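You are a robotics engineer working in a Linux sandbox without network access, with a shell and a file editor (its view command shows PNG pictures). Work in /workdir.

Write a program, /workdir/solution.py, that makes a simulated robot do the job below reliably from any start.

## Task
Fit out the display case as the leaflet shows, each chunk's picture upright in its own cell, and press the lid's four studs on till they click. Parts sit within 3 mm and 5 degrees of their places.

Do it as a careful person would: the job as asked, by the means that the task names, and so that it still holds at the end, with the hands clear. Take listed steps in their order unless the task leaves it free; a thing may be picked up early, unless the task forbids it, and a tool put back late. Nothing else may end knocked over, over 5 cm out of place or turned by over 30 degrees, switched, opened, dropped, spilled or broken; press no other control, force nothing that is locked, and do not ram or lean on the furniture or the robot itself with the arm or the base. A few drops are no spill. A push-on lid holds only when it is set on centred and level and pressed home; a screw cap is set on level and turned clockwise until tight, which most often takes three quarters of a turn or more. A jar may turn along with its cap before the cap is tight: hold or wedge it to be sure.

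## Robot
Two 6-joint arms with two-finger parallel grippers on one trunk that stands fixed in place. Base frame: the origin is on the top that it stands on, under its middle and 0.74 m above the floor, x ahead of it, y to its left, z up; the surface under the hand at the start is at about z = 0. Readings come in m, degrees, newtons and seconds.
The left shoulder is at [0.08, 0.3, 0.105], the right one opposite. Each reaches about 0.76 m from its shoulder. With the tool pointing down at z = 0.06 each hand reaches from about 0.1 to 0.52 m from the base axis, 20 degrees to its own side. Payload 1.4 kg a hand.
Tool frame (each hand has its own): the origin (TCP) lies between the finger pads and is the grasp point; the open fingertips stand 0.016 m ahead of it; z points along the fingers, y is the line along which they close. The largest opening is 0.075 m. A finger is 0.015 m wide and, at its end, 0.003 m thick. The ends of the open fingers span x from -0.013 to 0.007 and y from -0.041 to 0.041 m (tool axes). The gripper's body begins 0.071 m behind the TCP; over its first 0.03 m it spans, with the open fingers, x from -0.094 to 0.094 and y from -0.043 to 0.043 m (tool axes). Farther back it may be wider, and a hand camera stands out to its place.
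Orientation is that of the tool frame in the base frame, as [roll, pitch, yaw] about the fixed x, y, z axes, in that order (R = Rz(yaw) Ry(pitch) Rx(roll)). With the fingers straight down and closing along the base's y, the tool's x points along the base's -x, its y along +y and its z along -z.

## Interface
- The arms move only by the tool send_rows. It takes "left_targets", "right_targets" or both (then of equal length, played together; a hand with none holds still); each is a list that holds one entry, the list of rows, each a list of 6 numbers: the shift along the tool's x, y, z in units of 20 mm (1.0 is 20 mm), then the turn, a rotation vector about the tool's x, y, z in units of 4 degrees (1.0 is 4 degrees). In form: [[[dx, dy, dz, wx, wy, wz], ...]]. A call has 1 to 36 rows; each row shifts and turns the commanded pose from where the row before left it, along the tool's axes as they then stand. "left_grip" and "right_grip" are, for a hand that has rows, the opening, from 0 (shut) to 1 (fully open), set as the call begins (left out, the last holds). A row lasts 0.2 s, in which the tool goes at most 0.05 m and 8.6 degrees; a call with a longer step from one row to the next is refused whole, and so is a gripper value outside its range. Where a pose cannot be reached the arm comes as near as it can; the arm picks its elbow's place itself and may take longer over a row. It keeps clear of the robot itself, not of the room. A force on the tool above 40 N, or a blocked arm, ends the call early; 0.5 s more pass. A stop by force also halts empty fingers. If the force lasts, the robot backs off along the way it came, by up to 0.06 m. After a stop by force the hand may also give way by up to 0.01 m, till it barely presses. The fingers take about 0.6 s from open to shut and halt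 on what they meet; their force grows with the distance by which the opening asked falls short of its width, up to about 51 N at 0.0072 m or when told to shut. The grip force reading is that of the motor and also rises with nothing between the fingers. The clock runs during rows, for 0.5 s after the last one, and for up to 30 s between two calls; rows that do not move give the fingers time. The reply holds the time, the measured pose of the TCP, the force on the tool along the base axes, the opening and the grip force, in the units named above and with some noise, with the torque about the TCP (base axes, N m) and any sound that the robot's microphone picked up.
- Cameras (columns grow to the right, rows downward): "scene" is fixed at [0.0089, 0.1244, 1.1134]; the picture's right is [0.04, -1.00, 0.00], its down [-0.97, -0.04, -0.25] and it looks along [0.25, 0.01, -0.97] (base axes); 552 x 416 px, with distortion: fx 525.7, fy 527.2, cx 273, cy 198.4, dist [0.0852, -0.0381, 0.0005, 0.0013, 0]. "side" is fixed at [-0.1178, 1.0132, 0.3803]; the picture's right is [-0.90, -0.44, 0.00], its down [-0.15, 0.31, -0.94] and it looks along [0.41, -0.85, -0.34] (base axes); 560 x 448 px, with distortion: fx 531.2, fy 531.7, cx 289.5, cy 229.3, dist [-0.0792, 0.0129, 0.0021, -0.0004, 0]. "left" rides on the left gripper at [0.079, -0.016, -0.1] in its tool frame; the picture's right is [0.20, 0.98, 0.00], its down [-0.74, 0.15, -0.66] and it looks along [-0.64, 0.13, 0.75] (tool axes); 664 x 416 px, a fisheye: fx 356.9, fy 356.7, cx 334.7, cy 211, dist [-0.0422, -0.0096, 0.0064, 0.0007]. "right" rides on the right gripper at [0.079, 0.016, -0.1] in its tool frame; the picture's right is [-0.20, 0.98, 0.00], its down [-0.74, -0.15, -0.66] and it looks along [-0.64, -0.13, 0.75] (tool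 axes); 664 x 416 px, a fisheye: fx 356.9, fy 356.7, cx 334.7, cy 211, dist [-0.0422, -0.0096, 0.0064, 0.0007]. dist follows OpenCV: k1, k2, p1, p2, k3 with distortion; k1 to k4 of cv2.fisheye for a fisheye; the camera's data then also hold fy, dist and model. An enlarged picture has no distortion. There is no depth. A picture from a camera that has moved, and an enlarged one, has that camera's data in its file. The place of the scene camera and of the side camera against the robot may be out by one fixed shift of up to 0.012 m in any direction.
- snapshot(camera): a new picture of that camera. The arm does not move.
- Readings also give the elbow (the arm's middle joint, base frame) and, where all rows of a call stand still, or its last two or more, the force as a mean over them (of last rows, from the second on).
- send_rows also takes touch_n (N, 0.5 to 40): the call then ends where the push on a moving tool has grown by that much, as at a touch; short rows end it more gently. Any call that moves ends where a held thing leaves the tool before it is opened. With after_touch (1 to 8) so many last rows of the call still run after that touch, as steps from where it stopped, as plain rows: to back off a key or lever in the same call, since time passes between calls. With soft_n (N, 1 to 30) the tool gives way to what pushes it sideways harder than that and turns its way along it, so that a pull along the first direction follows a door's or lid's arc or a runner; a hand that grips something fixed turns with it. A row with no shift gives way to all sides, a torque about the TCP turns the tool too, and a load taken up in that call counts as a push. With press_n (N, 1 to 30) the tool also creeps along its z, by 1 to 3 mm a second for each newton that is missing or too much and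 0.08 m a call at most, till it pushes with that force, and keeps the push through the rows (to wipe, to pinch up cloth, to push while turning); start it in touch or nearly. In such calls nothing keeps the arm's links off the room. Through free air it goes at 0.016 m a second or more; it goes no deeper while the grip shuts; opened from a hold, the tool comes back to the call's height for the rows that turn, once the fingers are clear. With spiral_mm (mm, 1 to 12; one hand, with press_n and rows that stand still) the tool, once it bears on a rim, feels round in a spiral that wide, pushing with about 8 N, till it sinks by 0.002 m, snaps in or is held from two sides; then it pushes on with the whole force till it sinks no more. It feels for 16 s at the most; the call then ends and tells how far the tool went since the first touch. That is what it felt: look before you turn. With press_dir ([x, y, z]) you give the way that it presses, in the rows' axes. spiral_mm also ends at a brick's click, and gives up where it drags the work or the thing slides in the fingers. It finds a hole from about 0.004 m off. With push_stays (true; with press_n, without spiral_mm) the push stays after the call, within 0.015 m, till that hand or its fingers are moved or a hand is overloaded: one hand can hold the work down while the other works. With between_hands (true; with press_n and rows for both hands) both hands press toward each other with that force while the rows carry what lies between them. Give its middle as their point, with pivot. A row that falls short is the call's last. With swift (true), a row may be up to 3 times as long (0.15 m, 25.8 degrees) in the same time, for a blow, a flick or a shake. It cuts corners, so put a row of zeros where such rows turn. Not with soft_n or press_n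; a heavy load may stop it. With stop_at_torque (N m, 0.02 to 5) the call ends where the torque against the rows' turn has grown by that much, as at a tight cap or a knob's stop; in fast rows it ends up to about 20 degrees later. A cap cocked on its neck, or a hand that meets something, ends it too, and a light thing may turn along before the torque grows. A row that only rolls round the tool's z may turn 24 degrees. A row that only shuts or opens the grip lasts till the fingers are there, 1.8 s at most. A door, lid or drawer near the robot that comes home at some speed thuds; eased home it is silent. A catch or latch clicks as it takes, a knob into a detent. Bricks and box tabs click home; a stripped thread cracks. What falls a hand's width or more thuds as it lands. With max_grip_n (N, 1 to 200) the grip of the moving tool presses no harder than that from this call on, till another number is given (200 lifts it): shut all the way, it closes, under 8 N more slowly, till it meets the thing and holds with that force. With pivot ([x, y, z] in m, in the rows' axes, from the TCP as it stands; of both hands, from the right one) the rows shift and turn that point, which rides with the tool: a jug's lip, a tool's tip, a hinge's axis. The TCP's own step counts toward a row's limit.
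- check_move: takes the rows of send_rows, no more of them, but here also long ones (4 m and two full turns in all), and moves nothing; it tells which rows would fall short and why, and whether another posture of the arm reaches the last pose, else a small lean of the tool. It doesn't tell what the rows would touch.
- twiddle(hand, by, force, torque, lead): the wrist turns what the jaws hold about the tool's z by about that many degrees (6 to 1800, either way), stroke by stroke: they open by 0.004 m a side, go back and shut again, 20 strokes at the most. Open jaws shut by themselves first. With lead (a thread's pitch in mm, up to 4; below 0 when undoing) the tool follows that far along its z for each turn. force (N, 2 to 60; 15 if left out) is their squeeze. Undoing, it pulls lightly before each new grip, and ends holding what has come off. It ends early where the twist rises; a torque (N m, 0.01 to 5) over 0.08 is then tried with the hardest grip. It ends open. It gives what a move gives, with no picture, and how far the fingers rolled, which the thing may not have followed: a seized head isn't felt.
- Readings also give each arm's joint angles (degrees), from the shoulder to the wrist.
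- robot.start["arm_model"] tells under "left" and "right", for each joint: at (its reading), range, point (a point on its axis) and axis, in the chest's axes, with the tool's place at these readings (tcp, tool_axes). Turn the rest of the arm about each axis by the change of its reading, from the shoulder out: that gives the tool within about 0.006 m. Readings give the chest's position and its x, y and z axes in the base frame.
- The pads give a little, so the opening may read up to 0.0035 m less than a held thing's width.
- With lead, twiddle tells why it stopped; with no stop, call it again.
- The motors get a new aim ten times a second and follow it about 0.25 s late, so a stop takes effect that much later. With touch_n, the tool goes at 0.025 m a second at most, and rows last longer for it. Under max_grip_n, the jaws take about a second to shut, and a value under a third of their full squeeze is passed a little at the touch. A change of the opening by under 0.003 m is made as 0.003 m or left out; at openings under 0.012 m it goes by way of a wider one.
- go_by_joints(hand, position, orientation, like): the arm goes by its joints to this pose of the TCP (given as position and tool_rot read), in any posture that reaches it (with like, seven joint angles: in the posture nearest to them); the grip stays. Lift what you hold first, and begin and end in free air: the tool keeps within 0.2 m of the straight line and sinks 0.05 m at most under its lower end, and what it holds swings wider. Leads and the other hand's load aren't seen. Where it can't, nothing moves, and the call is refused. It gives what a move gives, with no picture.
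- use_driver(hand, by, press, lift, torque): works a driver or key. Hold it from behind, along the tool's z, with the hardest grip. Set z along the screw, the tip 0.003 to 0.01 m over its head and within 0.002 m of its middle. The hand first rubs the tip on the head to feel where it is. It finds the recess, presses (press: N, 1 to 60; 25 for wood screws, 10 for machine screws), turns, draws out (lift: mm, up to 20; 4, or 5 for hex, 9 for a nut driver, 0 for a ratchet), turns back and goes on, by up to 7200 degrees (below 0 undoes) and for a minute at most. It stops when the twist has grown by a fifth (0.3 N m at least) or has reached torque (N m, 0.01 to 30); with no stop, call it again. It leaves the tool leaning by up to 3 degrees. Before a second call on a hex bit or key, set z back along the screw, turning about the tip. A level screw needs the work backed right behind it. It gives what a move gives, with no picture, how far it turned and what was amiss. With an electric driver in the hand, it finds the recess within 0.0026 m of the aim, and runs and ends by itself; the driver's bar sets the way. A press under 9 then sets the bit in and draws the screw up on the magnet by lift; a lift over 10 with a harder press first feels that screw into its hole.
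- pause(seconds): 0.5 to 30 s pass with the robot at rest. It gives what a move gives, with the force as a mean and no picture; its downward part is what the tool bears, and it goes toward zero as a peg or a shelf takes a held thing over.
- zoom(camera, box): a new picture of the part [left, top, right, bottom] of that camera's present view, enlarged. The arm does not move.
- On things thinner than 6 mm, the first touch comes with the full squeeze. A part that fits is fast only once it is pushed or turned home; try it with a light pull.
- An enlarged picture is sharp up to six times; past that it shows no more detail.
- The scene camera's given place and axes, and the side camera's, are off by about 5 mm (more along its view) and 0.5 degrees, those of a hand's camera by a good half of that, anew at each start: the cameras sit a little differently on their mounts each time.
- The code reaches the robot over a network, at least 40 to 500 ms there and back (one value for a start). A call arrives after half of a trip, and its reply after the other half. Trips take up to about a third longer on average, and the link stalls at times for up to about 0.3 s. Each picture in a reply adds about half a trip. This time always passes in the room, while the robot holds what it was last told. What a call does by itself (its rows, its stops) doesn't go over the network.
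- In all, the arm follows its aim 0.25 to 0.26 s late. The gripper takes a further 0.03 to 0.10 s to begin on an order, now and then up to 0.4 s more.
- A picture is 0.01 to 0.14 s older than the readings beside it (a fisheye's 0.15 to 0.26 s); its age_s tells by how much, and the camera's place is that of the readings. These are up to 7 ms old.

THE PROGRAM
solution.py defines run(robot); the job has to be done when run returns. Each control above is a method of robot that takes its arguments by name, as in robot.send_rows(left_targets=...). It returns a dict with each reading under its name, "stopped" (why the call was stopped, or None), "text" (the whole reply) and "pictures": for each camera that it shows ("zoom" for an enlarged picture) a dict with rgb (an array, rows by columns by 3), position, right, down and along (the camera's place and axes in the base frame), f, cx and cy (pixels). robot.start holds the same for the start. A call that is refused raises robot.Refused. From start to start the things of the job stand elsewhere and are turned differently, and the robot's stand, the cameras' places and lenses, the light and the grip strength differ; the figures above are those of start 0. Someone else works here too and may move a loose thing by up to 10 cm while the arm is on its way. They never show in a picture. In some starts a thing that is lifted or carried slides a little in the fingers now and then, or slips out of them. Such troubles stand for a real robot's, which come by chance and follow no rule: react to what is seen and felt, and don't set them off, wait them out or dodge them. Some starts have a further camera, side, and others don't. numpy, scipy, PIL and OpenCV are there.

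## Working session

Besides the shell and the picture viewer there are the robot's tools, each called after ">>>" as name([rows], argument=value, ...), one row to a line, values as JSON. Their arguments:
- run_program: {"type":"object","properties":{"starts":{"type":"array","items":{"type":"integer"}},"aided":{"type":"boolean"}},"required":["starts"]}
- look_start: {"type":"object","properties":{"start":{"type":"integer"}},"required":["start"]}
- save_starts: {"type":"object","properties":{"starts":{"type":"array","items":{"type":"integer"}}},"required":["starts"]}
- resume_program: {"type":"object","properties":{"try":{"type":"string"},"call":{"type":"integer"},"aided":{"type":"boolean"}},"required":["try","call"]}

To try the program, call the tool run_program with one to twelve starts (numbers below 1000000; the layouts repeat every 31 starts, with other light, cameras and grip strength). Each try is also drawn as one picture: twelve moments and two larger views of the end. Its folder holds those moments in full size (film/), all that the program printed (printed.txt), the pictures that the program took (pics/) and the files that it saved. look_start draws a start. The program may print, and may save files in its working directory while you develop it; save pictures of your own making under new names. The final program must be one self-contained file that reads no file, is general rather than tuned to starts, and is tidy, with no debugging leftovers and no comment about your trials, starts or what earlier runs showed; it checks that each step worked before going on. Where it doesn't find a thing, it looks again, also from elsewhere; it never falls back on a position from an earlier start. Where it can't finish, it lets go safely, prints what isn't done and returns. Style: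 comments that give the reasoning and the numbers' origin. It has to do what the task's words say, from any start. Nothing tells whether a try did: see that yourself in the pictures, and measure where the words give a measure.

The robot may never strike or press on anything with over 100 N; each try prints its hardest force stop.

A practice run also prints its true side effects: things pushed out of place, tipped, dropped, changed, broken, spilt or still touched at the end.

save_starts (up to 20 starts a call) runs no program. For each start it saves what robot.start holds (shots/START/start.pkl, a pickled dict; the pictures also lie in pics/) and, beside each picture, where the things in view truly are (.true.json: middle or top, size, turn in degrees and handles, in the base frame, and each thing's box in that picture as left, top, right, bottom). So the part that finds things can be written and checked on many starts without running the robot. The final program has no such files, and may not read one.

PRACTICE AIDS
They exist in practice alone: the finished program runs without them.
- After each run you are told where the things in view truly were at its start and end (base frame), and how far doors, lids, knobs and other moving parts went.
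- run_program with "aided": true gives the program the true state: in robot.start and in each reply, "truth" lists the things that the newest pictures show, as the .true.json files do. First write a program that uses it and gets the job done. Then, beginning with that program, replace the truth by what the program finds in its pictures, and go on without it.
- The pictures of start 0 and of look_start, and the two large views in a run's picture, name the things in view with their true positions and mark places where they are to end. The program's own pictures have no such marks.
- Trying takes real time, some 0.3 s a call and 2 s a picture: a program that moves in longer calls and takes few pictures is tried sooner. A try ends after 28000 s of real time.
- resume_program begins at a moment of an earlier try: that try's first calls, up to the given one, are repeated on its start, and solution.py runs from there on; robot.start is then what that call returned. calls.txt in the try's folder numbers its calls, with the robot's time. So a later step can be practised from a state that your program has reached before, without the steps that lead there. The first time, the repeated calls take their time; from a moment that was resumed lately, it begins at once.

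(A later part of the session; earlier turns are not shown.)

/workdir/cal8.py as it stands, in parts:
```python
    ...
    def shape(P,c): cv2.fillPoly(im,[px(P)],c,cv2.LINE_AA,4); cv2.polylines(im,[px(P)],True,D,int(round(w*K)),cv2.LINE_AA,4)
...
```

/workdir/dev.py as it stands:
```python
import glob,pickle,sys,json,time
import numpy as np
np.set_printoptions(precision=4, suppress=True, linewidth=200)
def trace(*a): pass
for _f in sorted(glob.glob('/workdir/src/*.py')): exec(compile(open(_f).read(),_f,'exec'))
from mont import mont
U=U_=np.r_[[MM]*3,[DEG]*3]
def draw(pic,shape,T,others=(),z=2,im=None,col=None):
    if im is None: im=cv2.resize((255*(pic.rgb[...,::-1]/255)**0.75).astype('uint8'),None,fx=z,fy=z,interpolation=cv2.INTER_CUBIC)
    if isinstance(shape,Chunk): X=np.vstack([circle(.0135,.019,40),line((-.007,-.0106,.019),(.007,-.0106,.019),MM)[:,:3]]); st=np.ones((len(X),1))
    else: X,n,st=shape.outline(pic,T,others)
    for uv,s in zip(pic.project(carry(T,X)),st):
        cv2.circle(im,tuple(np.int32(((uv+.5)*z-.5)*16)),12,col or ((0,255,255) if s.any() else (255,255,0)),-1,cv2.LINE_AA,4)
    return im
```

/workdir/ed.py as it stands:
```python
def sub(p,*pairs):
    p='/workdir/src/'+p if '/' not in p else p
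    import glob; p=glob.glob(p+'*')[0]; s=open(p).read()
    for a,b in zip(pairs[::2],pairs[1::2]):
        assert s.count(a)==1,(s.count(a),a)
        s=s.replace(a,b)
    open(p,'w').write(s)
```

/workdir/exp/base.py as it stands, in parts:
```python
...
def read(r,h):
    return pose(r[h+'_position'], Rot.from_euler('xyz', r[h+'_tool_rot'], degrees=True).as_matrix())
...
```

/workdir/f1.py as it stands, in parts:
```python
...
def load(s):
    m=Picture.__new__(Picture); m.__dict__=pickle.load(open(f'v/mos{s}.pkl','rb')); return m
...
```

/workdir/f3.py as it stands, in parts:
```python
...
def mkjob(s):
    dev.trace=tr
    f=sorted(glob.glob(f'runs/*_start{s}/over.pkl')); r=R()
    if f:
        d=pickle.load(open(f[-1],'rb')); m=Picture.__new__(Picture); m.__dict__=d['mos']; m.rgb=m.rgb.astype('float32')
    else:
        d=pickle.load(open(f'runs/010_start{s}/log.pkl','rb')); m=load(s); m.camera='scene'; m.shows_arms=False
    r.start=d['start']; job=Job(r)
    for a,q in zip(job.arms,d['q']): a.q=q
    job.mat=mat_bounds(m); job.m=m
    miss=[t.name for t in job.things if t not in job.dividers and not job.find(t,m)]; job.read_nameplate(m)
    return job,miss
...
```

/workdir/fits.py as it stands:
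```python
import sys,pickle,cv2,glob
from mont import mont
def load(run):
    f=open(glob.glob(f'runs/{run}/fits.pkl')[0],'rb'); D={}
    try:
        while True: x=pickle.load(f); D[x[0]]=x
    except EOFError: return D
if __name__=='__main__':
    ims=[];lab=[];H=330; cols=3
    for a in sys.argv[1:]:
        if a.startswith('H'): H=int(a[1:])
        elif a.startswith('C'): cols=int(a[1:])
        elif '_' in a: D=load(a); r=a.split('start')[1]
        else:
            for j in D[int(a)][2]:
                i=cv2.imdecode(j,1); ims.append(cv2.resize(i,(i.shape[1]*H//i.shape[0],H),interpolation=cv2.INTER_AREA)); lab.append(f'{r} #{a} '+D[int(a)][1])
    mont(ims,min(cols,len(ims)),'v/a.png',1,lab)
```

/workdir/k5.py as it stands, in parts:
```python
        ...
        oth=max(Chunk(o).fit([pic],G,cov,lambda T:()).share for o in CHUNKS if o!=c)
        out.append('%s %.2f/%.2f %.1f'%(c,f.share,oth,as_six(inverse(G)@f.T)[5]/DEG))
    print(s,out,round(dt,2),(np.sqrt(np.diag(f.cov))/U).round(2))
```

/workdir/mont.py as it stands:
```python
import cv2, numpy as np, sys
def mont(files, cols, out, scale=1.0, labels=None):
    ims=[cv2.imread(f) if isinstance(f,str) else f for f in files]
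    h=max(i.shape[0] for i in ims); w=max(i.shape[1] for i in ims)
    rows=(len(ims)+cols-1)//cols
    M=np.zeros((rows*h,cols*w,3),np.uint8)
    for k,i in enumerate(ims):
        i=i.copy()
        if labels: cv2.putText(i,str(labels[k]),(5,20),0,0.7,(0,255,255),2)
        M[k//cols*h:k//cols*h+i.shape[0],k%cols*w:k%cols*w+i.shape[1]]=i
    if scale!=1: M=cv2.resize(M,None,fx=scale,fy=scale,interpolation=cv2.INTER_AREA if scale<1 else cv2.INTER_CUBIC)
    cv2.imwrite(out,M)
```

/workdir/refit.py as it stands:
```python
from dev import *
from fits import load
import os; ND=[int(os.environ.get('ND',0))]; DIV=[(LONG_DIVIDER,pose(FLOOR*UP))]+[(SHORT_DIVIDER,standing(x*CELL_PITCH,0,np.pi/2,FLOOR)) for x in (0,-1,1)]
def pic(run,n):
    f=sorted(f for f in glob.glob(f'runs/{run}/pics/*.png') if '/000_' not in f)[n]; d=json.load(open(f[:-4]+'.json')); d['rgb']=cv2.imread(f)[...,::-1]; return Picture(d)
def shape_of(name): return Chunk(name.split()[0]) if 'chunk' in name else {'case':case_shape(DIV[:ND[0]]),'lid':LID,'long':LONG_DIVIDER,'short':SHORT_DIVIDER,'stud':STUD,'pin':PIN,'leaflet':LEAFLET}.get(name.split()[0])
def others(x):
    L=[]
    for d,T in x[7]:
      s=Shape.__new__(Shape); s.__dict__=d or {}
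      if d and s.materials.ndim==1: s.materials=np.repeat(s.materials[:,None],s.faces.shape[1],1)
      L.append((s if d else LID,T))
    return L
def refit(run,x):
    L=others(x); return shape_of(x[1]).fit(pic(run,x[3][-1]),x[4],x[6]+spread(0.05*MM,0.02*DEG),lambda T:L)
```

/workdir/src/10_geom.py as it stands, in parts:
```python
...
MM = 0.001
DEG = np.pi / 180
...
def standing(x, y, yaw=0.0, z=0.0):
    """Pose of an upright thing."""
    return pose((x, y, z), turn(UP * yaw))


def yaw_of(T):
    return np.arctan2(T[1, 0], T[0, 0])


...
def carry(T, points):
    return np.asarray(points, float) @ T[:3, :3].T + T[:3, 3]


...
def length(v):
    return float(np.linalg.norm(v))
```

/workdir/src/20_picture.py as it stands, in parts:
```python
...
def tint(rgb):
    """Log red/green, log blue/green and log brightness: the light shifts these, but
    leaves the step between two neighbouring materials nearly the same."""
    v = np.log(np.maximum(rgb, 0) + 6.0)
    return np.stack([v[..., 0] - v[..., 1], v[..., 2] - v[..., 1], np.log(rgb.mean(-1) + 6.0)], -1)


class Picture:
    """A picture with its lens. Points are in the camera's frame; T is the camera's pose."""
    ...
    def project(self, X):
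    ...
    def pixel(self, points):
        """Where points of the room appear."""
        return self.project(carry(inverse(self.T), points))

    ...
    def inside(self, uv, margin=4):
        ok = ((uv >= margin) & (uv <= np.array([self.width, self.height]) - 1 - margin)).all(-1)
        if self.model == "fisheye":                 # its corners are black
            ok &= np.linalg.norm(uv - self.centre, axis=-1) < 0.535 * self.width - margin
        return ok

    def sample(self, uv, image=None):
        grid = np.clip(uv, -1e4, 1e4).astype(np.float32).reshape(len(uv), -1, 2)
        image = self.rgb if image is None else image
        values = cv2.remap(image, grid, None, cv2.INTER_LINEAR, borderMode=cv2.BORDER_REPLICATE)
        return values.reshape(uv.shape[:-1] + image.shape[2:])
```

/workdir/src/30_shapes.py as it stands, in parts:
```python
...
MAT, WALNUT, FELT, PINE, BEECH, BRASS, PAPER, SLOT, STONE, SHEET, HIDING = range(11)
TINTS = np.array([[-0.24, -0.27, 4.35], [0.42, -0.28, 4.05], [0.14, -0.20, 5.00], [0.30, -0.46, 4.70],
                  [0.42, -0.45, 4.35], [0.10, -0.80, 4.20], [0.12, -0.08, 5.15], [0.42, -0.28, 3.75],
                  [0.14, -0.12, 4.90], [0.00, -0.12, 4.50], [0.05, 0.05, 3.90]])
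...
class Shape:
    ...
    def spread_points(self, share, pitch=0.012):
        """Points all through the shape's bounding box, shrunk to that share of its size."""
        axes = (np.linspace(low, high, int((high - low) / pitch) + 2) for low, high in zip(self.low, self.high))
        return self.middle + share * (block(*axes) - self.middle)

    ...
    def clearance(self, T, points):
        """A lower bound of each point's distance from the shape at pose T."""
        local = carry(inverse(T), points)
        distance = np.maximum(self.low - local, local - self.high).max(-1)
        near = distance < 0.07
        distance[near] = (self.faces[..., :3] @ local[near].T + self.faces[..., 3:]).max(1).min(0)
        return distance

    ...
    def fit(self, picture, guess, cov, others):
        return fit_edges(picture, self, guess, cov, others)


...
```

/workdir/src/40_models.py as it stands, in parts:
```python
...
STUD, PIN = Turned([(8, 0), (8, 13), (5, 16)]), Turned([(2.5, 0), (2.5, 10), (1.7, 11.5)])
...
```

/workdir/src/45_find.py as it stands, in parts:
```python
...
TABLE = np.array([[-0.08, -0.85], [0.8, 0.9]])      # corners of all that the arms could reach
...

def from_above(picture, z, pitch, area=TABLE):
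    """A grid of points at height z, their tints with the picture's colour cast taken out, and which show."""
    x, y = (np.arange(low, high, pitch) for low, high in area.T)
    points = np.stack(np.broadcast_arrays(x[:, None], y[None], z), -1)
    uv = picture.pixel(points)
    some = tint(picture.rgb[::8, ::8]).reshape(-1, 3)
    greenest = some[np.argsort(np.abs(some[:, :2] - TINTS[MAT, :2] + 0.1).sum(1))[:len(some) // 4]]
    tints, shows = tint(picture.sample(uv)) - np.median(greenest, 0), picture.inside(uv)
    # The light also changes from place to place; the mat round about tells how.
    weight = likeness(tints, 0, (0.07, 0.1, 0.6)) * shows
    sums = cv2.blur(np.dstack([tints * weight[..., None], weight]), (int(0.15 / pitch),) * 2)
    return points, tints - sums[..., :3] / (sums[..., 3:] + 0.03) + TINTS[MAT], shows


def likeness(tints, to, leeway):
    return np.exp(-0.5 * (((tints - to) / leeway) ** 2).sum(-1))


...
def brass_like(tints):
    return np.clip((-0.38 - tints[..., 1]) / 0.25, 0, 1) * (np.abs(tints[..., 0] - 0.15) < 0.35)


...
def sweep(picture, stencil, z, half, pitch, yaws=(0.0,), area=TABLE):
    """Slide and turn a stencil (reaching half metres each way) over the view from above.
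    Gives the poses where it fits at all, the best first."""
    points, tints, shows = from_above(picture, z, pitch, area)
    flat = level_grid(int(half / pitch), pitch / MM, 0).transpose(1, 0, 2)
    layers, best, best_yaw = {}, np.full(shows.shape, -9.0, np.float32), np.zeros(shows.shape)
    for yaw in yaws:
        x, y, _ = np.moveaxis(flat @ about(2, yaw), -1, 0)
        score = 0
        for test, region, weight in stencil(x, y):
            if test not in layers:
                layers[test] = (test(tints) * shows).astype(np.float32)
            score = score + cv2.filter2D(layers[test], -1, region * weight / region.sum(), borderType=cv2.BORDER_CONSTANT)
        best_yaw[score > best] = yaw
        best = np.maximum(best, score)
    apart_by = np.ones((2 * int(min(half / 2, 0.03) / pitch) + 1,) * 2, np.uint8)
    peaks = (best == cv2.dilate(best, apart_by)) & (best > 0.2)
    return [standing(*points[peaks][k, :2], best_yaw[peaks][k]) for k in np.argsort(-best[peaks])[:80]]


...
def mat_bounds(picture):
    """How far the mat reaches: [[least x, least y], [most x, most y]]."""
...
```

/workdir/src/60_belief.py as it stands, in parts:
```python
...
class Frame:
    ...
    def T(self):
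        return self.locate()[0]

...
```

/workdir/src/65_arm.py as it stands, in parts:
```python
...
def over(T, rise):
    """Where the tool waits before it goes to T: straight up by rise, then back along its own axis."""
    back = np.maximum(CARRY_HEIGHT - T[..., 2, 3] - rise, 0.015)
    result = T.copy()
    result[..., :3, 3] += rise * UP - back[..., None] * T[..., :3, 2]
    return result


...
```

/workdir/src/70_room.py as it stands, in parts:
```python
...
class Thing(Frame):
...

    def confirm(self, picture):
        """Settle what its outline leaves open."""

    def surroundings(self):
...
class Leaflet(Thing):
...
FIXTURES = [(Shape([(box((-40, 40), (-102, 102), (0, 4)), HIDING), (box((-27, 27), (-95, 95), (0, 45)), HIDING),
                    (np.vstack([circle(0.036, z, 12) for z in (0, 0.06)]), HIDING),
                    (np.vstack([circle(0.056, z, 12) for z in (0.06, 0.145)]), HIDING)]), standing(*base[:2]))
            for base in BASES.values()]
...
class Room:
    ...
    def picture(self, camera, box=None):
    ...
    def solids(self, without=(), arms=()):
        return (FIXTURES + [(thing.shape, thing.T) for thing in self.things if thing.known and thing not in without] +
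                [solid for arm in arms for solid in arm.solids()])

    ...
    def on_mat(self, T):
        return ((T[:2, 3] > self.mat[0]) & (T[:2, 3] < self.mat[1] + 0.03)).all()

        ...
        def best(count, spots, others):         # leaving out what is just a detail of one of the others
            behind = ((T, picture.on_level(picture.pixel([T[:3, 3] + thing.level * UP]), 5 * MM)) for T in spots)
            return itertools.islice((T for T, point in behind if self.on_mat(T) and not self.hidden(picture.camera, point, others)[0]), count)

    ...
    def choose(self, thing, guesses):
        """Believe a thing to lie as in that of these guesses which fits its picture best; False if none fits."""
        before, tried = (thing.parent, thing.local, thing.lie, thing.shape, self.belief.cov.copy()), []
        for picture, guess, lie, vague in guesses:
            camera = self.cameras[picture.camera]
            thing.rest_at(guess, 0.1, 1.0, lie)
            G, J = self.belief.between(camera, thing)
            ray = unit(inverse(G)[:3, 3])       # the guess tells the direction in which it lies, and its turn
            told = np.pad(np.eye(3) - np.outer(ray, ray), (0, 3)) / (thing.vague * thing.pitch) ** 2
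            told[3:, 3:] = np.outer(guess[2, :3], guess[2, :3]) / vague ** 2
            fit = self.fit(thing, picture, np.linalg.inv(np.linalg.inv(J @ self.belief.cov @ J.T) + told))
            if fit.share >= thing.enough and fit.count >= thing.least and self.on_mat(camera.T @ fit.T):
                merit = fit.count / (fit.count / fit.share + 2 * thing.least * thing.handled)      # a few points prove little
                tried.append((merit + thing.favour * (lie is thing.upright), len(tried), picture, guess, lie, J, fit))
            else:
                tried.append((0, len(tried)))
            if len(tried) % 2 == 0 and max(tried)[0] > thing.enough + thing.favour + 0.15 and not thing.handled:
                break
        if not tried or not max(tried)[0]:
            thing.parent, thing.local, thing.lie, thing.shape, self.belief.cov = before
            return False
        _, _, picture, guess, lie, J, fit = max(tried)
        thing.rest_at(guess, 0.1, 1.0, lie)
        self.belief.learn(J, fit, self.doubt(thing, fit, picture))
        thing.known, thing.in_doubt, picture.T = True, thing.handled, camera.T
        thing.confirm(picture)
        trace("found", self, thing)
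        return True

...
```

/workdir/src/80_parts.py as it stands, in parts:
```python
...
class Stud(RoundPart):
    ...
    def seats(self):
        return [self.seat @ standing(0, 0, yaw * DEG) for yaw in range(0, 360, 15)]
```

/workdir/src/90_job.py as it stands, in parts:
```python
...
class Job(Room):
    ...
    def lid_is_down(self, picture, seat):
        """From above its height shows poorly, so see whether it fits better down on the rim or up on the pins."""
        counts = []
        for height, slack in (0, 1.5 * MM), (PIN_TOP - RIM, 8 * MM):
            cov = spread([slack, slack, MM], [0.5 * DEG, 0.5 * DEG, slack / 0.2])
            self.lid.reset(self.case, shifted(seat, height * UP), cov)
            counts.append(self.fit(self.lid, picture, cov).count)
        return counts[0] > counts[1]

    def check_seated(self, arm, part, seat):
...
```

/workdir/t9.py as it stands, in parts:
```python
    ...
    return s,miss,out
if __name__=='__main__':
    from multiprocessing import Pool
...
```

View /workdir/v/a.png

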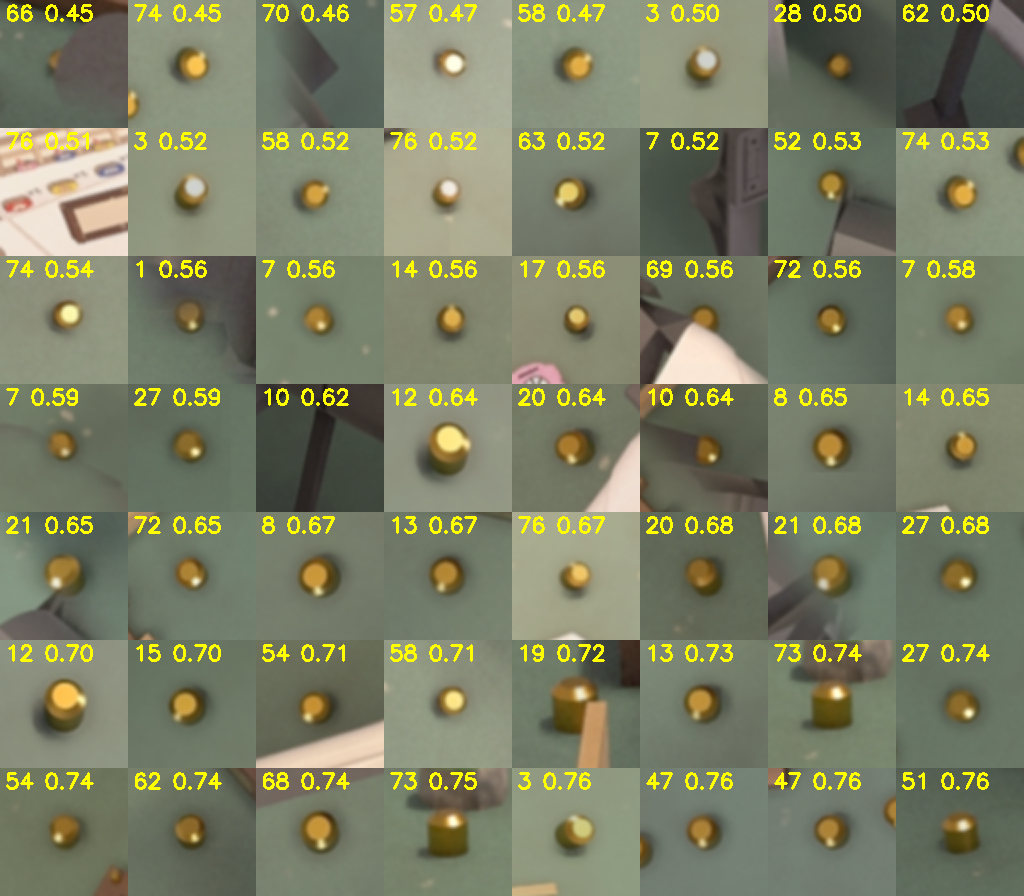

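```bash
cd /workdir && export OMP_NUM_THREADS=1 && cat > /tmp/q.py <<'E'
from refit import *
A=pickle.load(open('/tmp/A.pkl','rb')); R=[]
for sh,s,im,xy in A:
    rgb=255*(im[...,::-1]/255.)**(1/.75); y,x=np.mgrid[:128,:128]; r=np.hypot(x-63.5,y-63.5)
    t=tint(rgb[r<13]); R.append((round(float(brass_like(t).mean()),2),s,round(sh,2)))
print(sorted(R)[:24])
for run in '036_start64','036_start75','036_start76','036_start73':
    D=load(run); out=[]
    for n,x in D.items():
        if x[1].startswith('stud') and x[8]>0.45 and x[3][-1]>=0:
            p=pic(run,x[3][-1]); t=tint(p.sample(p.project(carry(x[5],STUD.spread_points(0.6,4*MM)))))
            out.append((round(float(brass_like(t).mean()),2),n,round(x[8],2)))
    print(run,len(out),sorted(out)[:16])
E
PYTHONPATH=. python /tmp/q.py | sed 's/np.float64//g'; grep "leaflet" runs/036_start76/log.txt | cut -c1-120 | head -30; cat > /tmp/r.py <<'E'
import pickle,cv2
d=pickle.load(open('runs/036_start76/over.pkl','rb')); im=d['mos']['rgb'][...,::-1]; cv2.imwrite('v/a.png',cv2.resize(im,None,fx=.65,fy=.65,interpolation=cv2.INTER_AREA)); print(d['mat'])
E
python /tmp/r.py
```

```text
 108  24   fit#36 leaflet right 1 share 0.00 n 0 d [0. 0. 0. 0. 0. 0.] sd [26.32 58.36 25.07  2.03  2.04  3.  ]
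 108  24   fit#37 leaflet right 1 share 0.00 n 0 d [0. 0. 0. 0. 0. 0.] sd [27.66 63.74 26.1   1.93  2.03  3.  ]
 108  24   fit#38 leaflet right 1 share 0.05 n 5 d [ -6.87  68.74 -14.76  -1.65   0.67   0.35] sd [ 7.21 14.52 18.65  1.
 119  27   fit#39 leaflet left 1 share 0.00 n 0 d [0. 0. 0. 0. 0. 0.] sd [21.13 29.01  8.61  2.28  2.22  3.  ]
 119  27   fit#40 leaflet left 1 share 0.20 n 24 d [ 33.25 -61.23  -1.77   1.14  -0.79   0.66] sd [13.82 15.96 18.87  1.
 119  27   fit#41 leaflet left 1 share 0.38 n 24 d [17.08 -0.23 -2.76 -0.53  0.03 -4.11] sd [ 3.13  5.17 11.49  1.94  2.
 119  27   fit#42 leaflet left 1 share 0.05 n 5 d [ 8.41  0.74  1.15  0.13 -0.09 -0.12] sd [25.07 20.05 17.15  1.78  2.1
 128  30   fit#43 leaflet right 1 share 0.84 n 52 d [-5.6  -1.99  7.49  1.1  -0.19 -1.87] sd [20.1  21.26 18.8   1.74  2
 128  30   fit#44 leaflet right 1 share 0.84 n 53 d [-6.94 -1.06  6.53  1.1  -0.19 -1.86] sd [19.22 20.12 17.97  1.75  2
 128  30   fit#45 leaflet right 1 share 0.84 n 52 d [-8.97 -0.29  5.73  1.11 -0.18 -1.86] sd [18.59 19.68 17.36  1.75  2
 128  30   fit#46 leaflet right 1 share 0.84 n 52 d [-9.93  0.94  4.67  1.11 -0.18 -1.85] sd [17.73 19.74 16.55  1.76  2
 128  30   fit#47 leaflet right 1 share 0.00 n 0 d [0. 0. 0. 0. 0. 0.] sd [20.03 47.83 17.21  2.26  2.08  3.  ]
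 128  30   fit#48 leaflet right 1 share 0.11 n 10 d [-4.67 -0.89 -0.83  0.53 -0.08  3.01] sd [ 3.46 12.58  8.25  2.17  2
[[-0.04  -0.446]
 [ 0.748  0.89 ]]Traceback (most recent call last):
  File "/tmp/q.py", line 1, in <module>
    from refit import *
  File "/workdir/refit.py", line 1, in <module>
    from dev import *
  File "/workdir/dev.py", line 5, in <module>
    for _f in sorted(glob.glob('/workdir/src/*.py')): exec(compile(open(_f).read(),_f,'exec'))
                                                      ~~~~^^^^^^^^^^^^^^^^^^^^^^^^^^^^^^^^^^^^
  File "/workdir/src/10_geom.py", line 6, in <module>
    import cv2
ModuleNotFoundError: No module named 'cv2'
```

View /workdir/v/a.png

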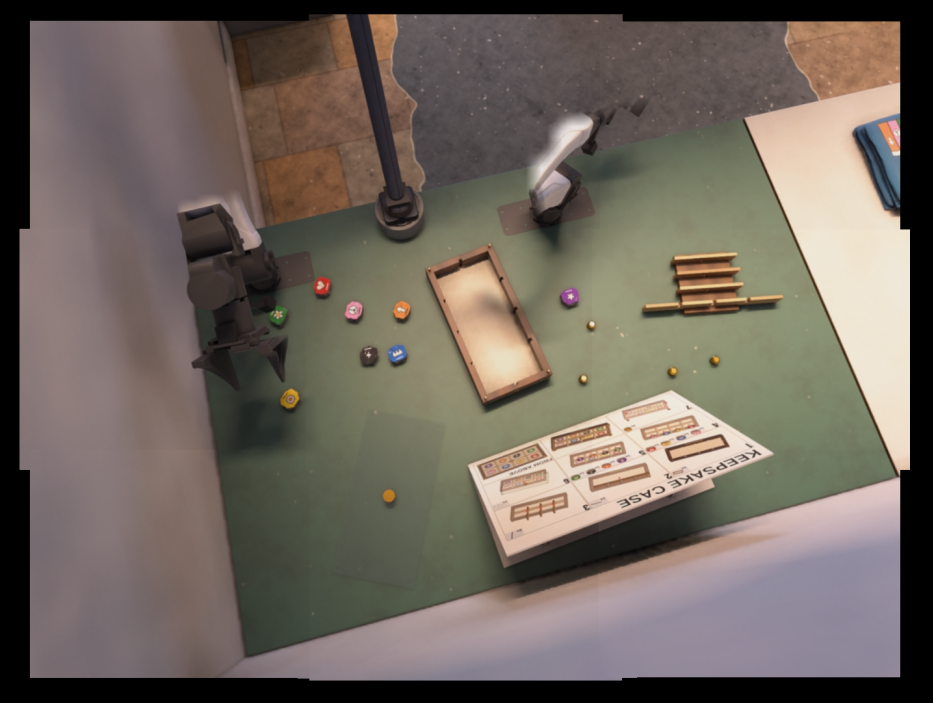

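```bash
cd /workdir && export OMP_NUM_THREADS=1 && cp /tmp/q.py q.py && python q.py | sed 's/np.float64//g'; cat > q2.py <<'E'
from dev import *
def load(s):
    d=pickle.load(open(sorted(glob.glob(f'runs/*_start{s}/over.pkl'))[-1],'rb')); m=Picture.__new__(Picture); m.__dict__=d['mos']; m.rgb=m.rgb.astype('float32'); return m,d
if __name__=='__main__':
    m,d=load(76)
    print([(T[:2,3].round(3),round(yaw_of(T)/DEG)) for T in sweep(m,leaflet_stencil,0,0.25,5*MM,Leaflet.yaws)][:5])
    p,t,s=from_above(m,0,5*MM)
    im=np.hstack([m.sample(m.pixel(p))[...,::-1]]+[np.repeat(f(t)[...,None]*255,3,2) for f in (pale,mat_like)])
    cv2.imwrite('v/a.png',im.astype('uint8'))
E
python q2.py; grep -n "LEAFLET" -B1 -A12 src/40_models.py | tail -40
```

```text
[(0.0, 7, (0.52)), (0.0, 10, (0.62)), (0.0, 62, (0.5)), (0.0, 70, (0.46)), (0.11, 66, (0.45)), (0.23, 57, (0.47)), (0.24, 76, (0.51)), (0.35, 76, (0.52)), (0.39, 3, (0.5)), (0.44, 3, (0.52)), (0.52, 51, (0.81)), (0.53, 4, (0.93)), (0.55, 74, (0.54)), (0.59, 28, (0.5)), (0.63, 48, (0.78)), (0.65, 74, (0.88)), (0.68, 57, (0.94)), (0.69, 52, (0.53)), (0.71, 28, (0.79)), (0.74, 28, (0.8)), (0.74, 58, (0.86)), (0.75, 69, (0.56)), (0.76, 10, (0.64)), (0.76, 19, (0.93))]
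036_start64 53 [(0.0, 723, (0.73)), (0.0, 728, (0.66)), (0.0, 734, (0.58)), (0.0, 737, (1.0)), (0.0, 738, (0.47)), (0.0, 739, (0.8)), (0.02, 705, (0.5)), (0.04, 721, (0.59)), (0.04, 727, (0.77)), (0.1, 46, (0.46)), (0.14, 47, (0.91)), (0.17, 45, (0.49)), (0.26, 707, (0.47)), (0.8, 39, (0.65)), (0.8, 40, (0.66)), (0.9, 754, (0.96))]
036_start75 35 [(0.0, 341, (0.45)), (0.0, 344, (0.85)), (0.66, 28, (0.61)), (0.98, 289, (0.93)), (0.98, 300, (0.75)), (0.98, 326, (0.91)), (0.98, 329, (0.91)), (0.98, 363, (0.64)), (0.98, 364, (0.64)), (0.99, 286, (0.97)), (0.99, 292, (0.96)), (0.99, 302, (0.89)), (0.99, 306, (0.86)), (0.99, 309, (0.86)), (0.99, 312, (0.86)), (0.99, 314, (0.84))]
036_start76 35 [(0.41, 430, (0.53)), (0.59, 388, (0.67)), (0.96, 382, (0.89)), (0.96, 385, (0.86)), (0.97, 376, (0.93)), (0.97, 379, (0.89)), (0.97, 387, (0.91)), (0.97, 406, (0.92)), (0.97, 425, (0.82)), (0.97, 448, (0.88)), (0.98, 420, (0.86)), (0.98, 423, (0.82)), (0.98, 446, (0.9)), (0.99, 393, (0.82)), (0.99, 396, (0.84)), (0.99, 399, (0.82))]
036_start73 36 [(0.91, 316, (0.87)), (0.94, 260, (0.97)), (0.95, 263, (0.97)), (0.95, 322, (0.79)), (0.96, 266, (0.96)), (0.96, 269, (0.96)), (0.96, 272, (0.97)), (0.96, 290, (0.94)), (0.96, 319, (0.88)), (0.96, 325, (0.8)), (0.97, 274, (0.91)), (0.98, 254, (0.97)), (0.98, 257, (0.97)), (0.98, 276, (0.85)), (0.98, 287, (0.97)), (0.99, 306, (0.88))]
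[(array([0.755, 0.565]), 0), (array([ 0.755, -0.22 ]), 0), (array([ 0.755, -0.295]), 0), (array([0.76, 0.42]), 2), (array([0.775, 0.155]), 2)]
264-# The leaflet is a tent 0.42 m wide whose 0.3 m face leans back at 59 degrees; origin mid-foot, facing -x.
265:LEAFLET = Shape([(np.array([[x, y, z] for y in (-0.21, 0.21) for x, z in ((0, 0), (0.155, 0.257), (0.2, 0))]), PAPER)],
266-                [line((0, -0.21, 0), (0, 0.21, 0))] + [line((0, y, 0), (0.062, y, 0.103)) for y in (-0.21, 0.21)],
267-                berth=6 * MM)
268-
269-
```

View /workdir/v/a.png

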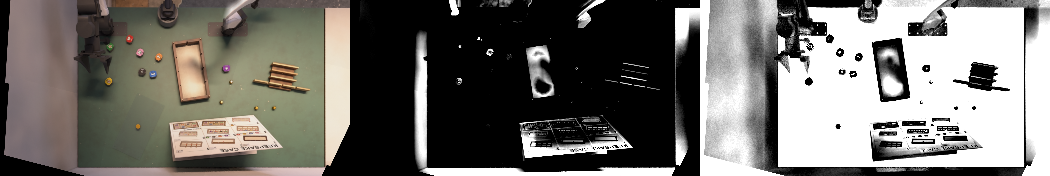

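```bash
cd /workdir && export OMP_NUM_THREADS=1 && sed -n 135,168p src/45_find.py && cat > q3.py <<'E'
from q2 import *
import dev
src=open('src/45_find.py').read()
def variant(win):
    g=dict(dev.__dict__); exec(src.replace('int(0.15 / pitch)','int(%g / pitch)'%win).replace('return [standing(*points[peaks][k, :2], best_yaw[peaks][k]) for','return [(best[peaks][k],standing(*points[peaks][k, :2], best_yaw[peaks][k])) for').replace('best > 0.2)','best > -0.5)'),g); return g['sweep']
V=[variant(.15),variant(.8)]
def one(s):
    m,d=load(s); out=f'{s:3d}'; back=mat_bounds(m)[1,0]
    for C in Leaflet,Case,Rack:
        out+=' |'; P=[]
        for f in V:
            r=f(m,C.stencil,C.level,C.reach,C.pitch,C.yaws)
            if C is Leaflet: r=[x for x in r if x[1][0,3]<back-.05]
            far=[x for x in r if length(x[1][:2,3]-r[0][1][:2,3])>.1]
            out+=' %.2f/%.2f'%(r[0][0],far[0][0]); P.append(r[0][1][:2,3])
        out+=' !' if length(P[0]-P[1])>.03 else '  '
    return out
if __name__=='__main__':
    from multiprocessing import Pool
    cv2.setNumThreads(1)
    for l in Pool(2).imap(one,map(int,sys.argv[1:])): print(l.replace('0.','.'))
E
time python q3.py $(ls runs/*/over.pkl | sed 's/.*start//; s/.over.pkl//' | sort -nu)
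```

```text
        k = np.argmax([score for _, score in matches])
        T, score = matches[k]
        if score > 0.65:
            found.append((score, chunks[k].colour, picture.project(carry(T, CHUNK_HEIGHT * UP)), yaw_of(picture.T @ T)))
    return sorted(found, key=lambda one: -one[0])


def lid_yaw(picture, knob):
    """The turn about the knob at which the sheet's outline shows the most haze, and how much that is."""
    points, tints, shows = from_above(picture, LID_THICKNESS, 1.5 * MM, knob[:2] + np.array([[-0.19], [0.19]]))
    plain = shows & (likeness(tints, TINTS[MAT] + Lid.HAZE, (0.14, 0.3, 0.7)) > 0.4)
    haze = np.where(plain, tints @ [0.7, 1.0, 0.3], np.nan)
    yaws = np.arange(180) * DEG
    outward = np.cross(LID.edges[:, 3:], UP)

    def along_outline(beyond):
        at = (LID.edges[:, :3] + beyond * outward) @ about(2, -yaws) + knob - points[0, 0]
        return haze[tuple(np.moveaxis(np.rint(at[..., :2] / (1.5 * MM)).astype(int), -1, 0))]

    steps = np.mean([along_outline(-d * MM) - along_outline(d * MM) for d in (4, 6, 8)], 0)
    score = np.nansum(np.clip(steps, -0.06, 0.06), 1) / (np.isfinite(steps).sum(1) + 60) / 0.06
    return yaws[score.argmax()], score.max()


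def mat_bounds(picture):
    """How far the mat reaches: [[least x, least y], [most x, most y]]."""
    points, tints, shows = from_above(picture, 0, 4 * MM)
    mat = shows & (likeness(tints, TINTS[MAT], (0.06, 0.06, 0.3)) > 0.4)
    seen = points[cv2.morphologyEx(np.uint8(mat), cv2.MORPH_OPEN, np.ones((9, 9))) > 0][:, :2]
    # Where an edge is hidden, the mat still reaches past the right arm's foot plate and measures 0.8 by 1.22 m.
    low = np.minimum(np.percentile(seen, 0.3, 0), [-0.03, -0.43])
    return np.array([low, np.maximum(np.percentile(seen, 99.7, 0), low + [0.78, 1.2])])


  0 | 1.16/.36 1.16/.34   | 1.26/.43 1.26/.43   | .69/.31 .74/.31  
  1 | 1.22/.71 1.23/.71   | 1.31/.46 1.30/.46   | .76/.32 .80/.32  
  2 | 1.05/.56 1.08/.63   | 1.04/.36 1.08/.36   | .29/.20 .36/.26  
  3 | .29/.28 .40/.36 ! | .74/.35 .78/.41   | .51/.38 .55/.41  
  4 | 1.21/.93 1.23/1.01   | .98/.57 .97/.47   | .94/.58 .95/.58  
  5 | 1.28/.71 1.28/.73   | 1.21/.44 1.22/.45   | .74/.32 .76/.32  
  6 | 1.24/.91 1.25/.90   | 1.09/.45 1.09/.45   | .89/.76 .89/.76  
  7 | 1.28/.71 1.28/.78   | 1.25/.47 1.25/.47   | .62/.31 .71/.31  
  8 | 1.25/.91 1.25/.89   | 1.23/.44 1.24/.44   | .80/.71 .83/.74  
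  9 | 1.14/.47 1.19/.57   | 1.29/.53 1.29/.53   | .77/.31 .79/.31  
 10 | 1.28/.75 1.28/.81   | 1.28/.44 1.28/.44   | .73/.33 .77/.70  
 11 | 1.27/.66 1.27/.64   | 1.13/.46 1.15/.47   | .72/.33 .77/.32  
 12 | 1.17/1.02 1.18/1.05   | 1.08/.39 1.08/.40   | .70/.37 .73/.36  
 13 | 1.27/.76 1.27/.77   | 1.23/.47 1.25/.47   | .78/.30 .78/.30  
 14 | .92/.32 1.04/.27   | .89/.38 .90/.39   | .50/.23 .57/.20  
 15 | 1.27/.71 1.27/.74   | 1.20/.47 1.21/.41   | .84/.31 .81/.75  
 16 | 1.26/.50 1.26/.52   | .83/.48 .83/.48   | .93/.77 .94/.77  
 17 | .88/.68 1.08/.69   | .77/.35 .79/.36   | .62/.34 .65/.29  
 18 | 1.28/.72 1.28/.72   | 1.29/.46 1.29/.46   | .89/.77 .87/.76  
 19 | 1.23/1.01 1.23/1.03   | .95/.51 .95/.51   | .83/.58 .84/.59  
 20 | 1.23/.68 1.24/.71   | 1.12/.38 1.16/.43   | .85/.30 .85/.30  
 21 | 1.24/.72 1.25/.72   | 1.28/.44 1.28/.45   | .83/.75 .84/.76  
 22 | .96/.29 1.03/.27   | 1.08/.41 1.19/.43   | .82/.31 .82/.31  
 23 | 1.20/.66 1.21/.68   | 1.12/.42 1.14/.42   | .69/.32 .72/.32  
 24 | 1.23/.72 1.23/.73   | 1.20/.46 1.19/.46   | .93/.36 .92/.36  
 25 | 1.28/.72 1.28/.73   | 1.29/.47 1.29/.47   | .78/.31 .79/.30  
 26 | 1.18/.23 1.19/.37   | 1.16/.46 1.16/.47   | .81/.33 .83/.33  
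 27 | 1.21/.38 1.21/.66   | 1.25/.45 1.27/.46   | .70/.31 .77/.31  
 28 | 1.19/.78 1.18/.81   | 1.05/.42 1.07/.43   | .65/.31 .73/.31  
 29 | 1.27/.74 1.27/.74   | 1.16/.50 1.16/.50   | .69/.36 .68/.36  
 30 | 1.22/.66 1.24/.66   | 1.17/.45 1.16/.45   | .78/.70 .79/.34  
 47 | 1.28/.23 1.28/.24   | 1.20/.57 1.21/.58   | .89/.31 .90/.31  
 48 | .94/.45 1.00/.52   | .77/.31 .79/.32   | .62/.29 .64/.27  
 51 | 1.24/.79 1.27/.80   | .59/.51 .60/.51   | .87/.58 .88/.58  
 52 | 1.28/.73 1.28/.74   | 1.28/.51 1.28/.51   | .84/.31 .84/.30  
 54 | 1.28/.70 1.28/.92   | 1.22/.42 1.23/.44   | .76/.69 .80/.72  
 55 | 1.24/.70 1.26/.71   | 1.29/.47 1.29/.47   | .88/.31 .87/.31  
 57 | .61/.24 .80/.17   | .95/.37 1.00/.38   | .30/.30 .37/.30 !
 58 | 1.06/.84 1.12/.89   | .96/.33 .99/.34   | .35/.15 .46/.16  
 60 | 1.23/.73 1.24/.73   | 1.27/.46 1.27/.47   | .90/.32 .89/.32  
 61 | 1.28/.72 1.28/.72   | 1.28/.69 1.29/.70   | .80/.72 .82/.72  
 62 | 1.20/.48 1.19/.82   | 1.20/.43 1.20/.43   | .70/.30 .76/.30  
 63 | 1.14/.62 1.14/.65   | 1.14/.43 1.18/.47   | .56/.23 .64/.28  
 64 | 1.07/.78 1.11/.82   | .94/.35 .99/.35   | .31/.15 .39/.21  
 65 | 1.28/1.11 1.28/1.13   | 1.08/.44 1.07/.43   | .72/.38 .75/.39  
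 66 | 1.29/.47 1.29/.49   | 1.08/.49 1.08/.49   | .92/.77 .94/.32  
 67 | 1.28/.73 1.28/.74   | 1.29/.47 1.29/.47   | .87/.32 .88/.32  
 68 | 1.28/.74 1.28/.74   | 1.14/.45 1.13/.45   | .89/.33 .89/.34  
 69 | 1.28/.72 1.28/.71   | 1.25/.46 1.25/.47   | .65/.31 .72/.31  
 70 | 1.28/.71 1.28/.70   | 1.25/.46 1.24/.46   | .84/.73 .85/.32  
 71 | 1.29/.89 1.29/.90   | 1.08/.61 1.08/.61   | .95/.44 .96/.44  
 72 | 1.28/.80 1.28/.82   | 1.28/.44 1.28/.44   | .77/.69 .80/.72  
 73 | 1.25/1.02 1.24/1.05   | .99/.54 .99/.53   | .79/.79 .80/.80 !
 74 | .96/.81 1.01/.79   | .88/.36 .91/.35   | .30/.27 .42/.32  
 75 | 1.28/.75 1.28/.76   | 1.29/.46 1.29/.46   | .87/.31 .86/.31  
 76 | .19/.10 .44/.26 ! | .69/.32 .72/.34   | .56/.32 .58/.22  
 77 | 1.29/.70 1.29/.72   | 1.23/.48 1.23/.48   | .89/.76 .87/.76  
real	1m40.180s
user	3m15.315s
sys	0m0.213s
```

```bash
cd /workdir && export OMP_NUM_THREADS=1 && cat > q3.py <<'E'
from q2 import *
import dev
src=open('src/45_find.py').read()
def variant(keep):
    s=src.replace('int(0.15 / pitch)','int(.8 / pitch)').replace('return [standing(*points[peaks][k, :2], best_yaw[peaks][k]) for','return [(best[peaks][k],standing(*points[peaks][k, :2], best_yaw[peaks][k])) for').replace('best > 0.2)','best > -0.5)')
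    s=s.replace('return points, tints - sums[..., :3] / (sums[..., 3:] + 0.03) + TINTS[MAT], shows','return points, (1-%g)*(tints - sums[..., :3] / (sums[..., 3:] + 0.03) + TINTS[MAT])+%g*tint(picture.sample(uv)), shows'%(keep,keep))
    g=dict(dev.__dict__); exec(s,g); return g['sweep']
V=[variant(0),variant(.5),variant(1)]
def one(s):
    m,d=load(s); back=mat_bounds(m)[1,0]; R=[]
    some=tint(m.rgb[::8,::8]).reshape(-1,3); g=np.median(some[np.argsort(np.abs(some[:, :2] - TINTS[MAT, :2] + 0.1).sum(1))[:len(some) // 4]],0)
    for C in Leaflet,Case,Rack:
        for f in V:
            r=f(m,C.stencil,C.level,C.reach,C.pitch,C.yaws)
            if C is Leaflet: r=[x for x in r if x[1][0,3]<back-.05]
            R.append(r[0][0])
    return s,g,R
if __name__=='__main__':
    from multiprocessing import Pool
    cv2.setNumThreads(1)
    A=list(Pool(2).imap(one,map(int,sys.argv[1:]))); R=np.array([a[2] for a in A])
    for k in range(9): print(['leaf','case','rack'][k//3],k%3,' '.join('%d:%.2f'%(A[i][0],R[i,k]) for i in np.argsort(R[:,k])[:7]),'mean %.2f'%R[:,k].mean())
    G=np.array([a[1] for a in A]); print(G.min(0),G.mean(0),G.max(0)); print([(a[0],a[1].round(2)) for a in A if a[0] in (2,3,57,76,74)])
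E
time python q3.py $(ls runs/*/over.pkl | sed 's/.*start//; s/.over.pkl//' | sort -nu)
```

```text
leaf 0 3:0.40 76:0.44 57:0.80 48:1.00 74:1.01 22:1.03 14:1.04 mean 1.19
leaf 1 76:0.49 3:0.83 57:0.90 17:1.00 74:1.06 58:1.07 2:1.09 mean 1.21
leaf 2 57:0.34 58:0.35 2:0.42 22:0.43 9:0.45 17:0.48 48:0.49 mean 0.98
case 0 51:0.60 76:0.72 3:0.78 17:0.79 48:0.79 16:0.83 14:0.90 mean 1.13
case 1 51:0.58 76:0.71 3:0.80 16:0.81 48:0.84 17:0.88 57:0.89 mean 1.10
case 2 51:0.51 57:0.61 76:0.61 3:0.70 58:0.71 48:0.74 16:0.75 mean 0.95
rack 0 2:0.36 57:0.37 64:0.39 74:0.42 58:0.46 3:0.55 14:0.57 mean 0.76
rack 1 29:0.71 3:0.72 2:0.74 57:0.76 64:0.77 58:0.80 74:0.80 mean 0.91
rack 2 29:0.72 30:0.82 3:0.86 73:0.88 51:0.88 57:0.90 2:0.90 mean 0.96
[-0.2007 -0.2733  4.1897] [-0.1292 -0.1982  4.4986] [-0.0381 -0.1178  4.8468]
[(2, array([-0.1 , -0.19,  4.46], dtype=float32)), (3, array([-0.1 , -0.23,  4.61], dtype=float32)), (57, array([-0.09, -0.16,  4.76], dtype=float32)), (74, array([-0.1 , -0.18,  4.53], dtype=float32)), (76, array([-0.04, -0.2 ,  4.74], dtype=float32))]
real	2m20.615s
user	4m35.462s
sys	0m0.548s
```

```bash
cd /workdir && export OMP_NUM_THREADS=1 && cat > q4.py <<'E'
from q3 import *
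import q3
s=src.replace('return [standing(*points[peaks][k, :2], best_yaw[peaks][k]) for','return [(best[peaks][k],standing(*points[peaks][k, :2], best_yaw[peaks][k])) for').replace('best > 0.2)','best > -0.5)')
g=dict(dev.__dict__); exec(s,g); W=[g['sweep'],V[1]]
def one(s):
    m,d=load(s); R=[]
    c=[t for t in d['start'].get('truth',[]) if t['name'].startswith('long')]
    if not c: return None
    c=np.array(c[0]['centre'][:2])
    for f in W:
        r=f(m,functools.partial(slat_stencil,137,4),.0325,.15,3*MM,np.arange(0,180,3)*DEG,c+np.array([[-.25],[.25]]))
        R.append(max([x[0] for x in r if length(x[1][:2,3]-c)<.03] or [0]))
    return s,R
if __name__=='__main__':
    from multiprocessing import Pool
    cv2.setNumThreads(1)
    A=[a for a in Pool(2).imap(one,map(int,sys.argv[1:])) if a]; R=np.array([a[1] for a in A])
    for k in range(2): print(k,' '.join('%d:%.2f'%(A[i][0],R[i,k]) for i in np.argsort(R[:,k])[:9]),'mean %.2f'%R[:,k].mean(),len(A))
E
time python q4.py $(ls runs/*/over.pkl | sed 's/.*start//; s/.over.pkl//' | sort -nu)
```

```text
0 76:-0.01 3:-0.00 73:0.00 57:0.11 74:0.13 58:0.18 48:0.19 14:0.19 17:0.23 mean 0.42 57
1 73:0.00 3:0.14 76:0.21 57:0.27 74:0.39 48:0.41 22:0.42 2:0.43 14:0.44 mean 0.55 57
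real	0m17.650s
user	0m33.863s
sys	0m0.178s
```

```bash
cd /workdir && export OMP_NUM_THREADS=1 && cat > /tmp/p.py <<'E'
from ed import sub
sub('45','''def from_above(picture, z, pitch, area=TABLE):''','''def from_above(picture, z, pitch, area=TABLE, broadly=False):''',
'''    tints, shows = tint(picture.sample(uv)) - np.median(greenest, 0), picture.inside(uv)
    # The light also changes from place to place; the mat round about tells how.
    weight = likeness(tints, 0, (0.07, 0.1, 0.6)) * shows
    sums = cv2.blur(np.dstack([tints * weight[..., None], weight]), (int(0.15 / pitch),) * 2)
    return points, tints - sums[..., :3] / (sums[..., 3:] + 0.03) + TINTS[MAT], shows
''','''    tints, shows, mat = tint(picture.sample(uv)), picture.inside(uv), np.median(greenest, 0)
    # The light also changes from place to place; the mat round about tells how. But glare on the mat
    # does not lie on wood or paper, so in looking for those it is heeded only broadly and by half.
    window, share = (0.8, 0.5) if broadly else (0.15, 1.0)
    weight = likeness(tints, mat, (0.07, 0.1, 0.6)) * shows
    sums = cv2.blur(np.dstack([(tints - mat) * weight[..., None], weight]), (int(window / pitch),) * 2)
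    return points, tints - share * (mat + sums[..., :3] / (sums[..., 3:] + 0.03) - TINTS[MAT]), shows
''','''    points, tints, shows = from_above(picture, z, pitch, area)
''','''    points, tints, shows = from_above(picture, z, pitch, area, broadly=half > 0.05)
''')
sub('70','''    def confirm(self, picture):
        """Settle what its outline leaves open."""
''','''    def could_be(self, picture, T, others):
        """Whether more than its outline speaks for it lying at T, among these other solids."""
        return True

    def confirm(self, picture):
        """Settle what its outline leaves open."""
''','''            if fit.share >= thing.enough and fit.count >= thing.least and self.on_mat(camera.T @ fit.T):
''','''            picture.T, T = camera.T, camera.T @ fit.T
            fits = fit.share >= thing.enough and fit.count >= thing.least
            if fits and self.on_mat(T) and thing.could_be(picture, T, self.solids([thing])[len(FIXTURES):]):
''','''        thing.known, thing.in_doubt, picture.T = True, thing.handled, camera.T
''','''        thing.known, thing.in_doubt, picture.T = True, thing.handled, self.cameras[picture.camera].T
''')
sub('80','''        return [self.seat @ standing(0, 0, yaw * DEG) for yaw in range(0, 360, 15)]
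''','''        return [self.seat @ standing(0, 0, yaw * DEG) for yaw in range(0, 360, 15)]

    def could_be(self, picture, T, others):
        """So small an outline also fits many a corner of other things, but a stud is brassy and stands by itself."""
        brassy = brass_like(tint(picture.sample(picture.pixel(carry(T, STUD.spread_points(0.6, 4 * MM)))))).mean()
        alone = all(shape.clearance(place, carry(T, STUD.middle[None]))[0] > 0 for shape, place in others)
        return brassy > 0.2 and (alone or self.handled)
''')
sub('90','''        counts = []
        for height, slack''','''        fits = []
        for height, slack''','''            counts.append(self.fit(self.lid, picture, cov).count)
        return counts[0] > counts[1]
''','''            fits.append(self.fit(self.lid, picture, cov))
        down, up = fits
        return down.share > 0.55 and down.count > up.count
''')
E
PYTHONPATH=.:$PYTHONPATH python /tmp/p.py; awk '$2>=38 && $2<=50' runs/036_start73/log.txt | sed 's/ sd \[.*//' | cut -c1-210; echo; awk '$2>=556 && $2<=571' runs/036_start64/log.txt | grep -v "fit#\|in hand" | cut -c1-230
```

```text
 250  38   send l 21 {} [303.9 342.9 168.1] F [0.4, 0.52, 0.17] gap 0.075 
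 253  39   send r 20 {'right_grip': 1.0} [211.8 -95.2 174. ] F [-0.4, -0.43, -0.19] gap 0.075 
 275  41   send r 20 {} [ 303.8 -347.4  171.1] F [-0.02, 0.29, 1.08] gap 0.075 
 279  42   send l 18 {'left_grip': 1.0} [403.5 514.9 135.5] F [-2.14, -1.0, -1.31] gap 0.075 
 304  44   send l 18 {} [305.  342.8 169.1] F [-0.19, 0.34, 1.06] gap 0.075 
 307  45   send r 18 {'right_grip': 1.0} [ 372.7 -498.1  151.8] F [-15.14, 38.5, 13.32] gap 0.0746 stopped in row 18 (right hand): the force on the tool passed its limit at 46 N (the readings are from after the
 308  46   send r 26 {'right_grip': 1.0} [ 373.8 -498.9  151.6] F [-0.1, 2.0, 0.9] gap 0.0746  right hand out of reach, approached as far as the arm can: row 1 (row 1: joint 4 at its end (1 is at the shoulder);
 309  47   send r 12 {'right_grip': 1.0} [ 373.8 -498.9  151.6] F [0.4, 2.7, 0.4] gap 0.0746  right hand out of reach, approached as far as the arm can: row 1 (row 1: joint 4 at its end (1 is at the shoulder); 
 311  48   send r 16 {} [ 303.5 -354.   173.3] F [-0.19, 0.12, 0.96] gap 0.075  stops so far: 1, the hardest at 46 N
 313  49   send l 21 {'left_grip': 1.0} [425.7  91.5 178.5] F [-2.57, 0.83, -1.14] gap 0.075  stops so far: 1, the hardest at 46 N
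 328  50   fit#24 pink chunk left 1 share 0.89 n 1559 d [-0.23  0.45  1.87  0.16 -0.7   4.39]

1630 557   send r 15 {} [ 415.3 -315.1   68.9] F [-1.1, -0.2, -0.9] gap 0.0148 
1633 559 line up [-0.91  0.77 12.03  0.15  0.    0.13] 1.0959536920548925
1636 560   send r 14 {} [ 415.1 -316.4   69.5] F [-0.1, -0.5, -0.3] gap 0.0148 
1639 562 line up [ 0.05 -0.04 12.59 -0.17 -0.01  0.18] 0.08019155630288184
1641 563   send r 4 {} [ 415.9 -316.5   68.1] F [-0.32, 0.33, 0.16] gap 0.0148 
1644 564   send r 7 {'press_n': 3} [ 415.7 -316.2   62.6] F [0.21, 0.5, 2.51] gap 0.0148 
1644 564 touch [ 0.17  0.54  5.67 -0.02 -0.13  0.16]
1692 565   send r 7 {'press_n': 8, 'spiral_mm': 6} [ 415.4 -313.6   57.4] F [-0.4, 0.63, 8.23] gap 0.0148 stopped in row 7 (right hand): it sank and bears again, or is held from two sides; the commanded pose is now the measured on
1698 566   send r 7 {'press_n': 2.86} [ 415.3 -313.2   57. ] F [-0.42, -0.33, 3.51] gap 0.0148 
1698 566 sought [-1.89  1.61  0.25  1.54 -3.31  0.02]
1705 567   send r 7 {'press_n': 20} [ 414.6 -314.4   54.4] F [-0.31, 2.31, 18.04] gap 0.0148  heard: snap
1713 568   send r 7 {'press_n': 7.14} [ 415.  -314.5   55.4] F [-0.98, 0.15, 8.1] gap 0.0148  heard: pop
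1719 569   send r 7 {'press_n': 2.55} [ 415.1 -314.5   55.7] F [-1.93, 0.14, 3.6] gap 0.0148 
1725 570   send r 5 {'right_grip': 0.43} [ 419.7 -313.6   56.1] F [1.13, 0.44, 3.79] gap 0.0317  heard: snap
1728 571   send r 8 {} [ 418.2 -311.5  100.8] F [0.75, 0.09, -0.45] gap 0.0319 
```

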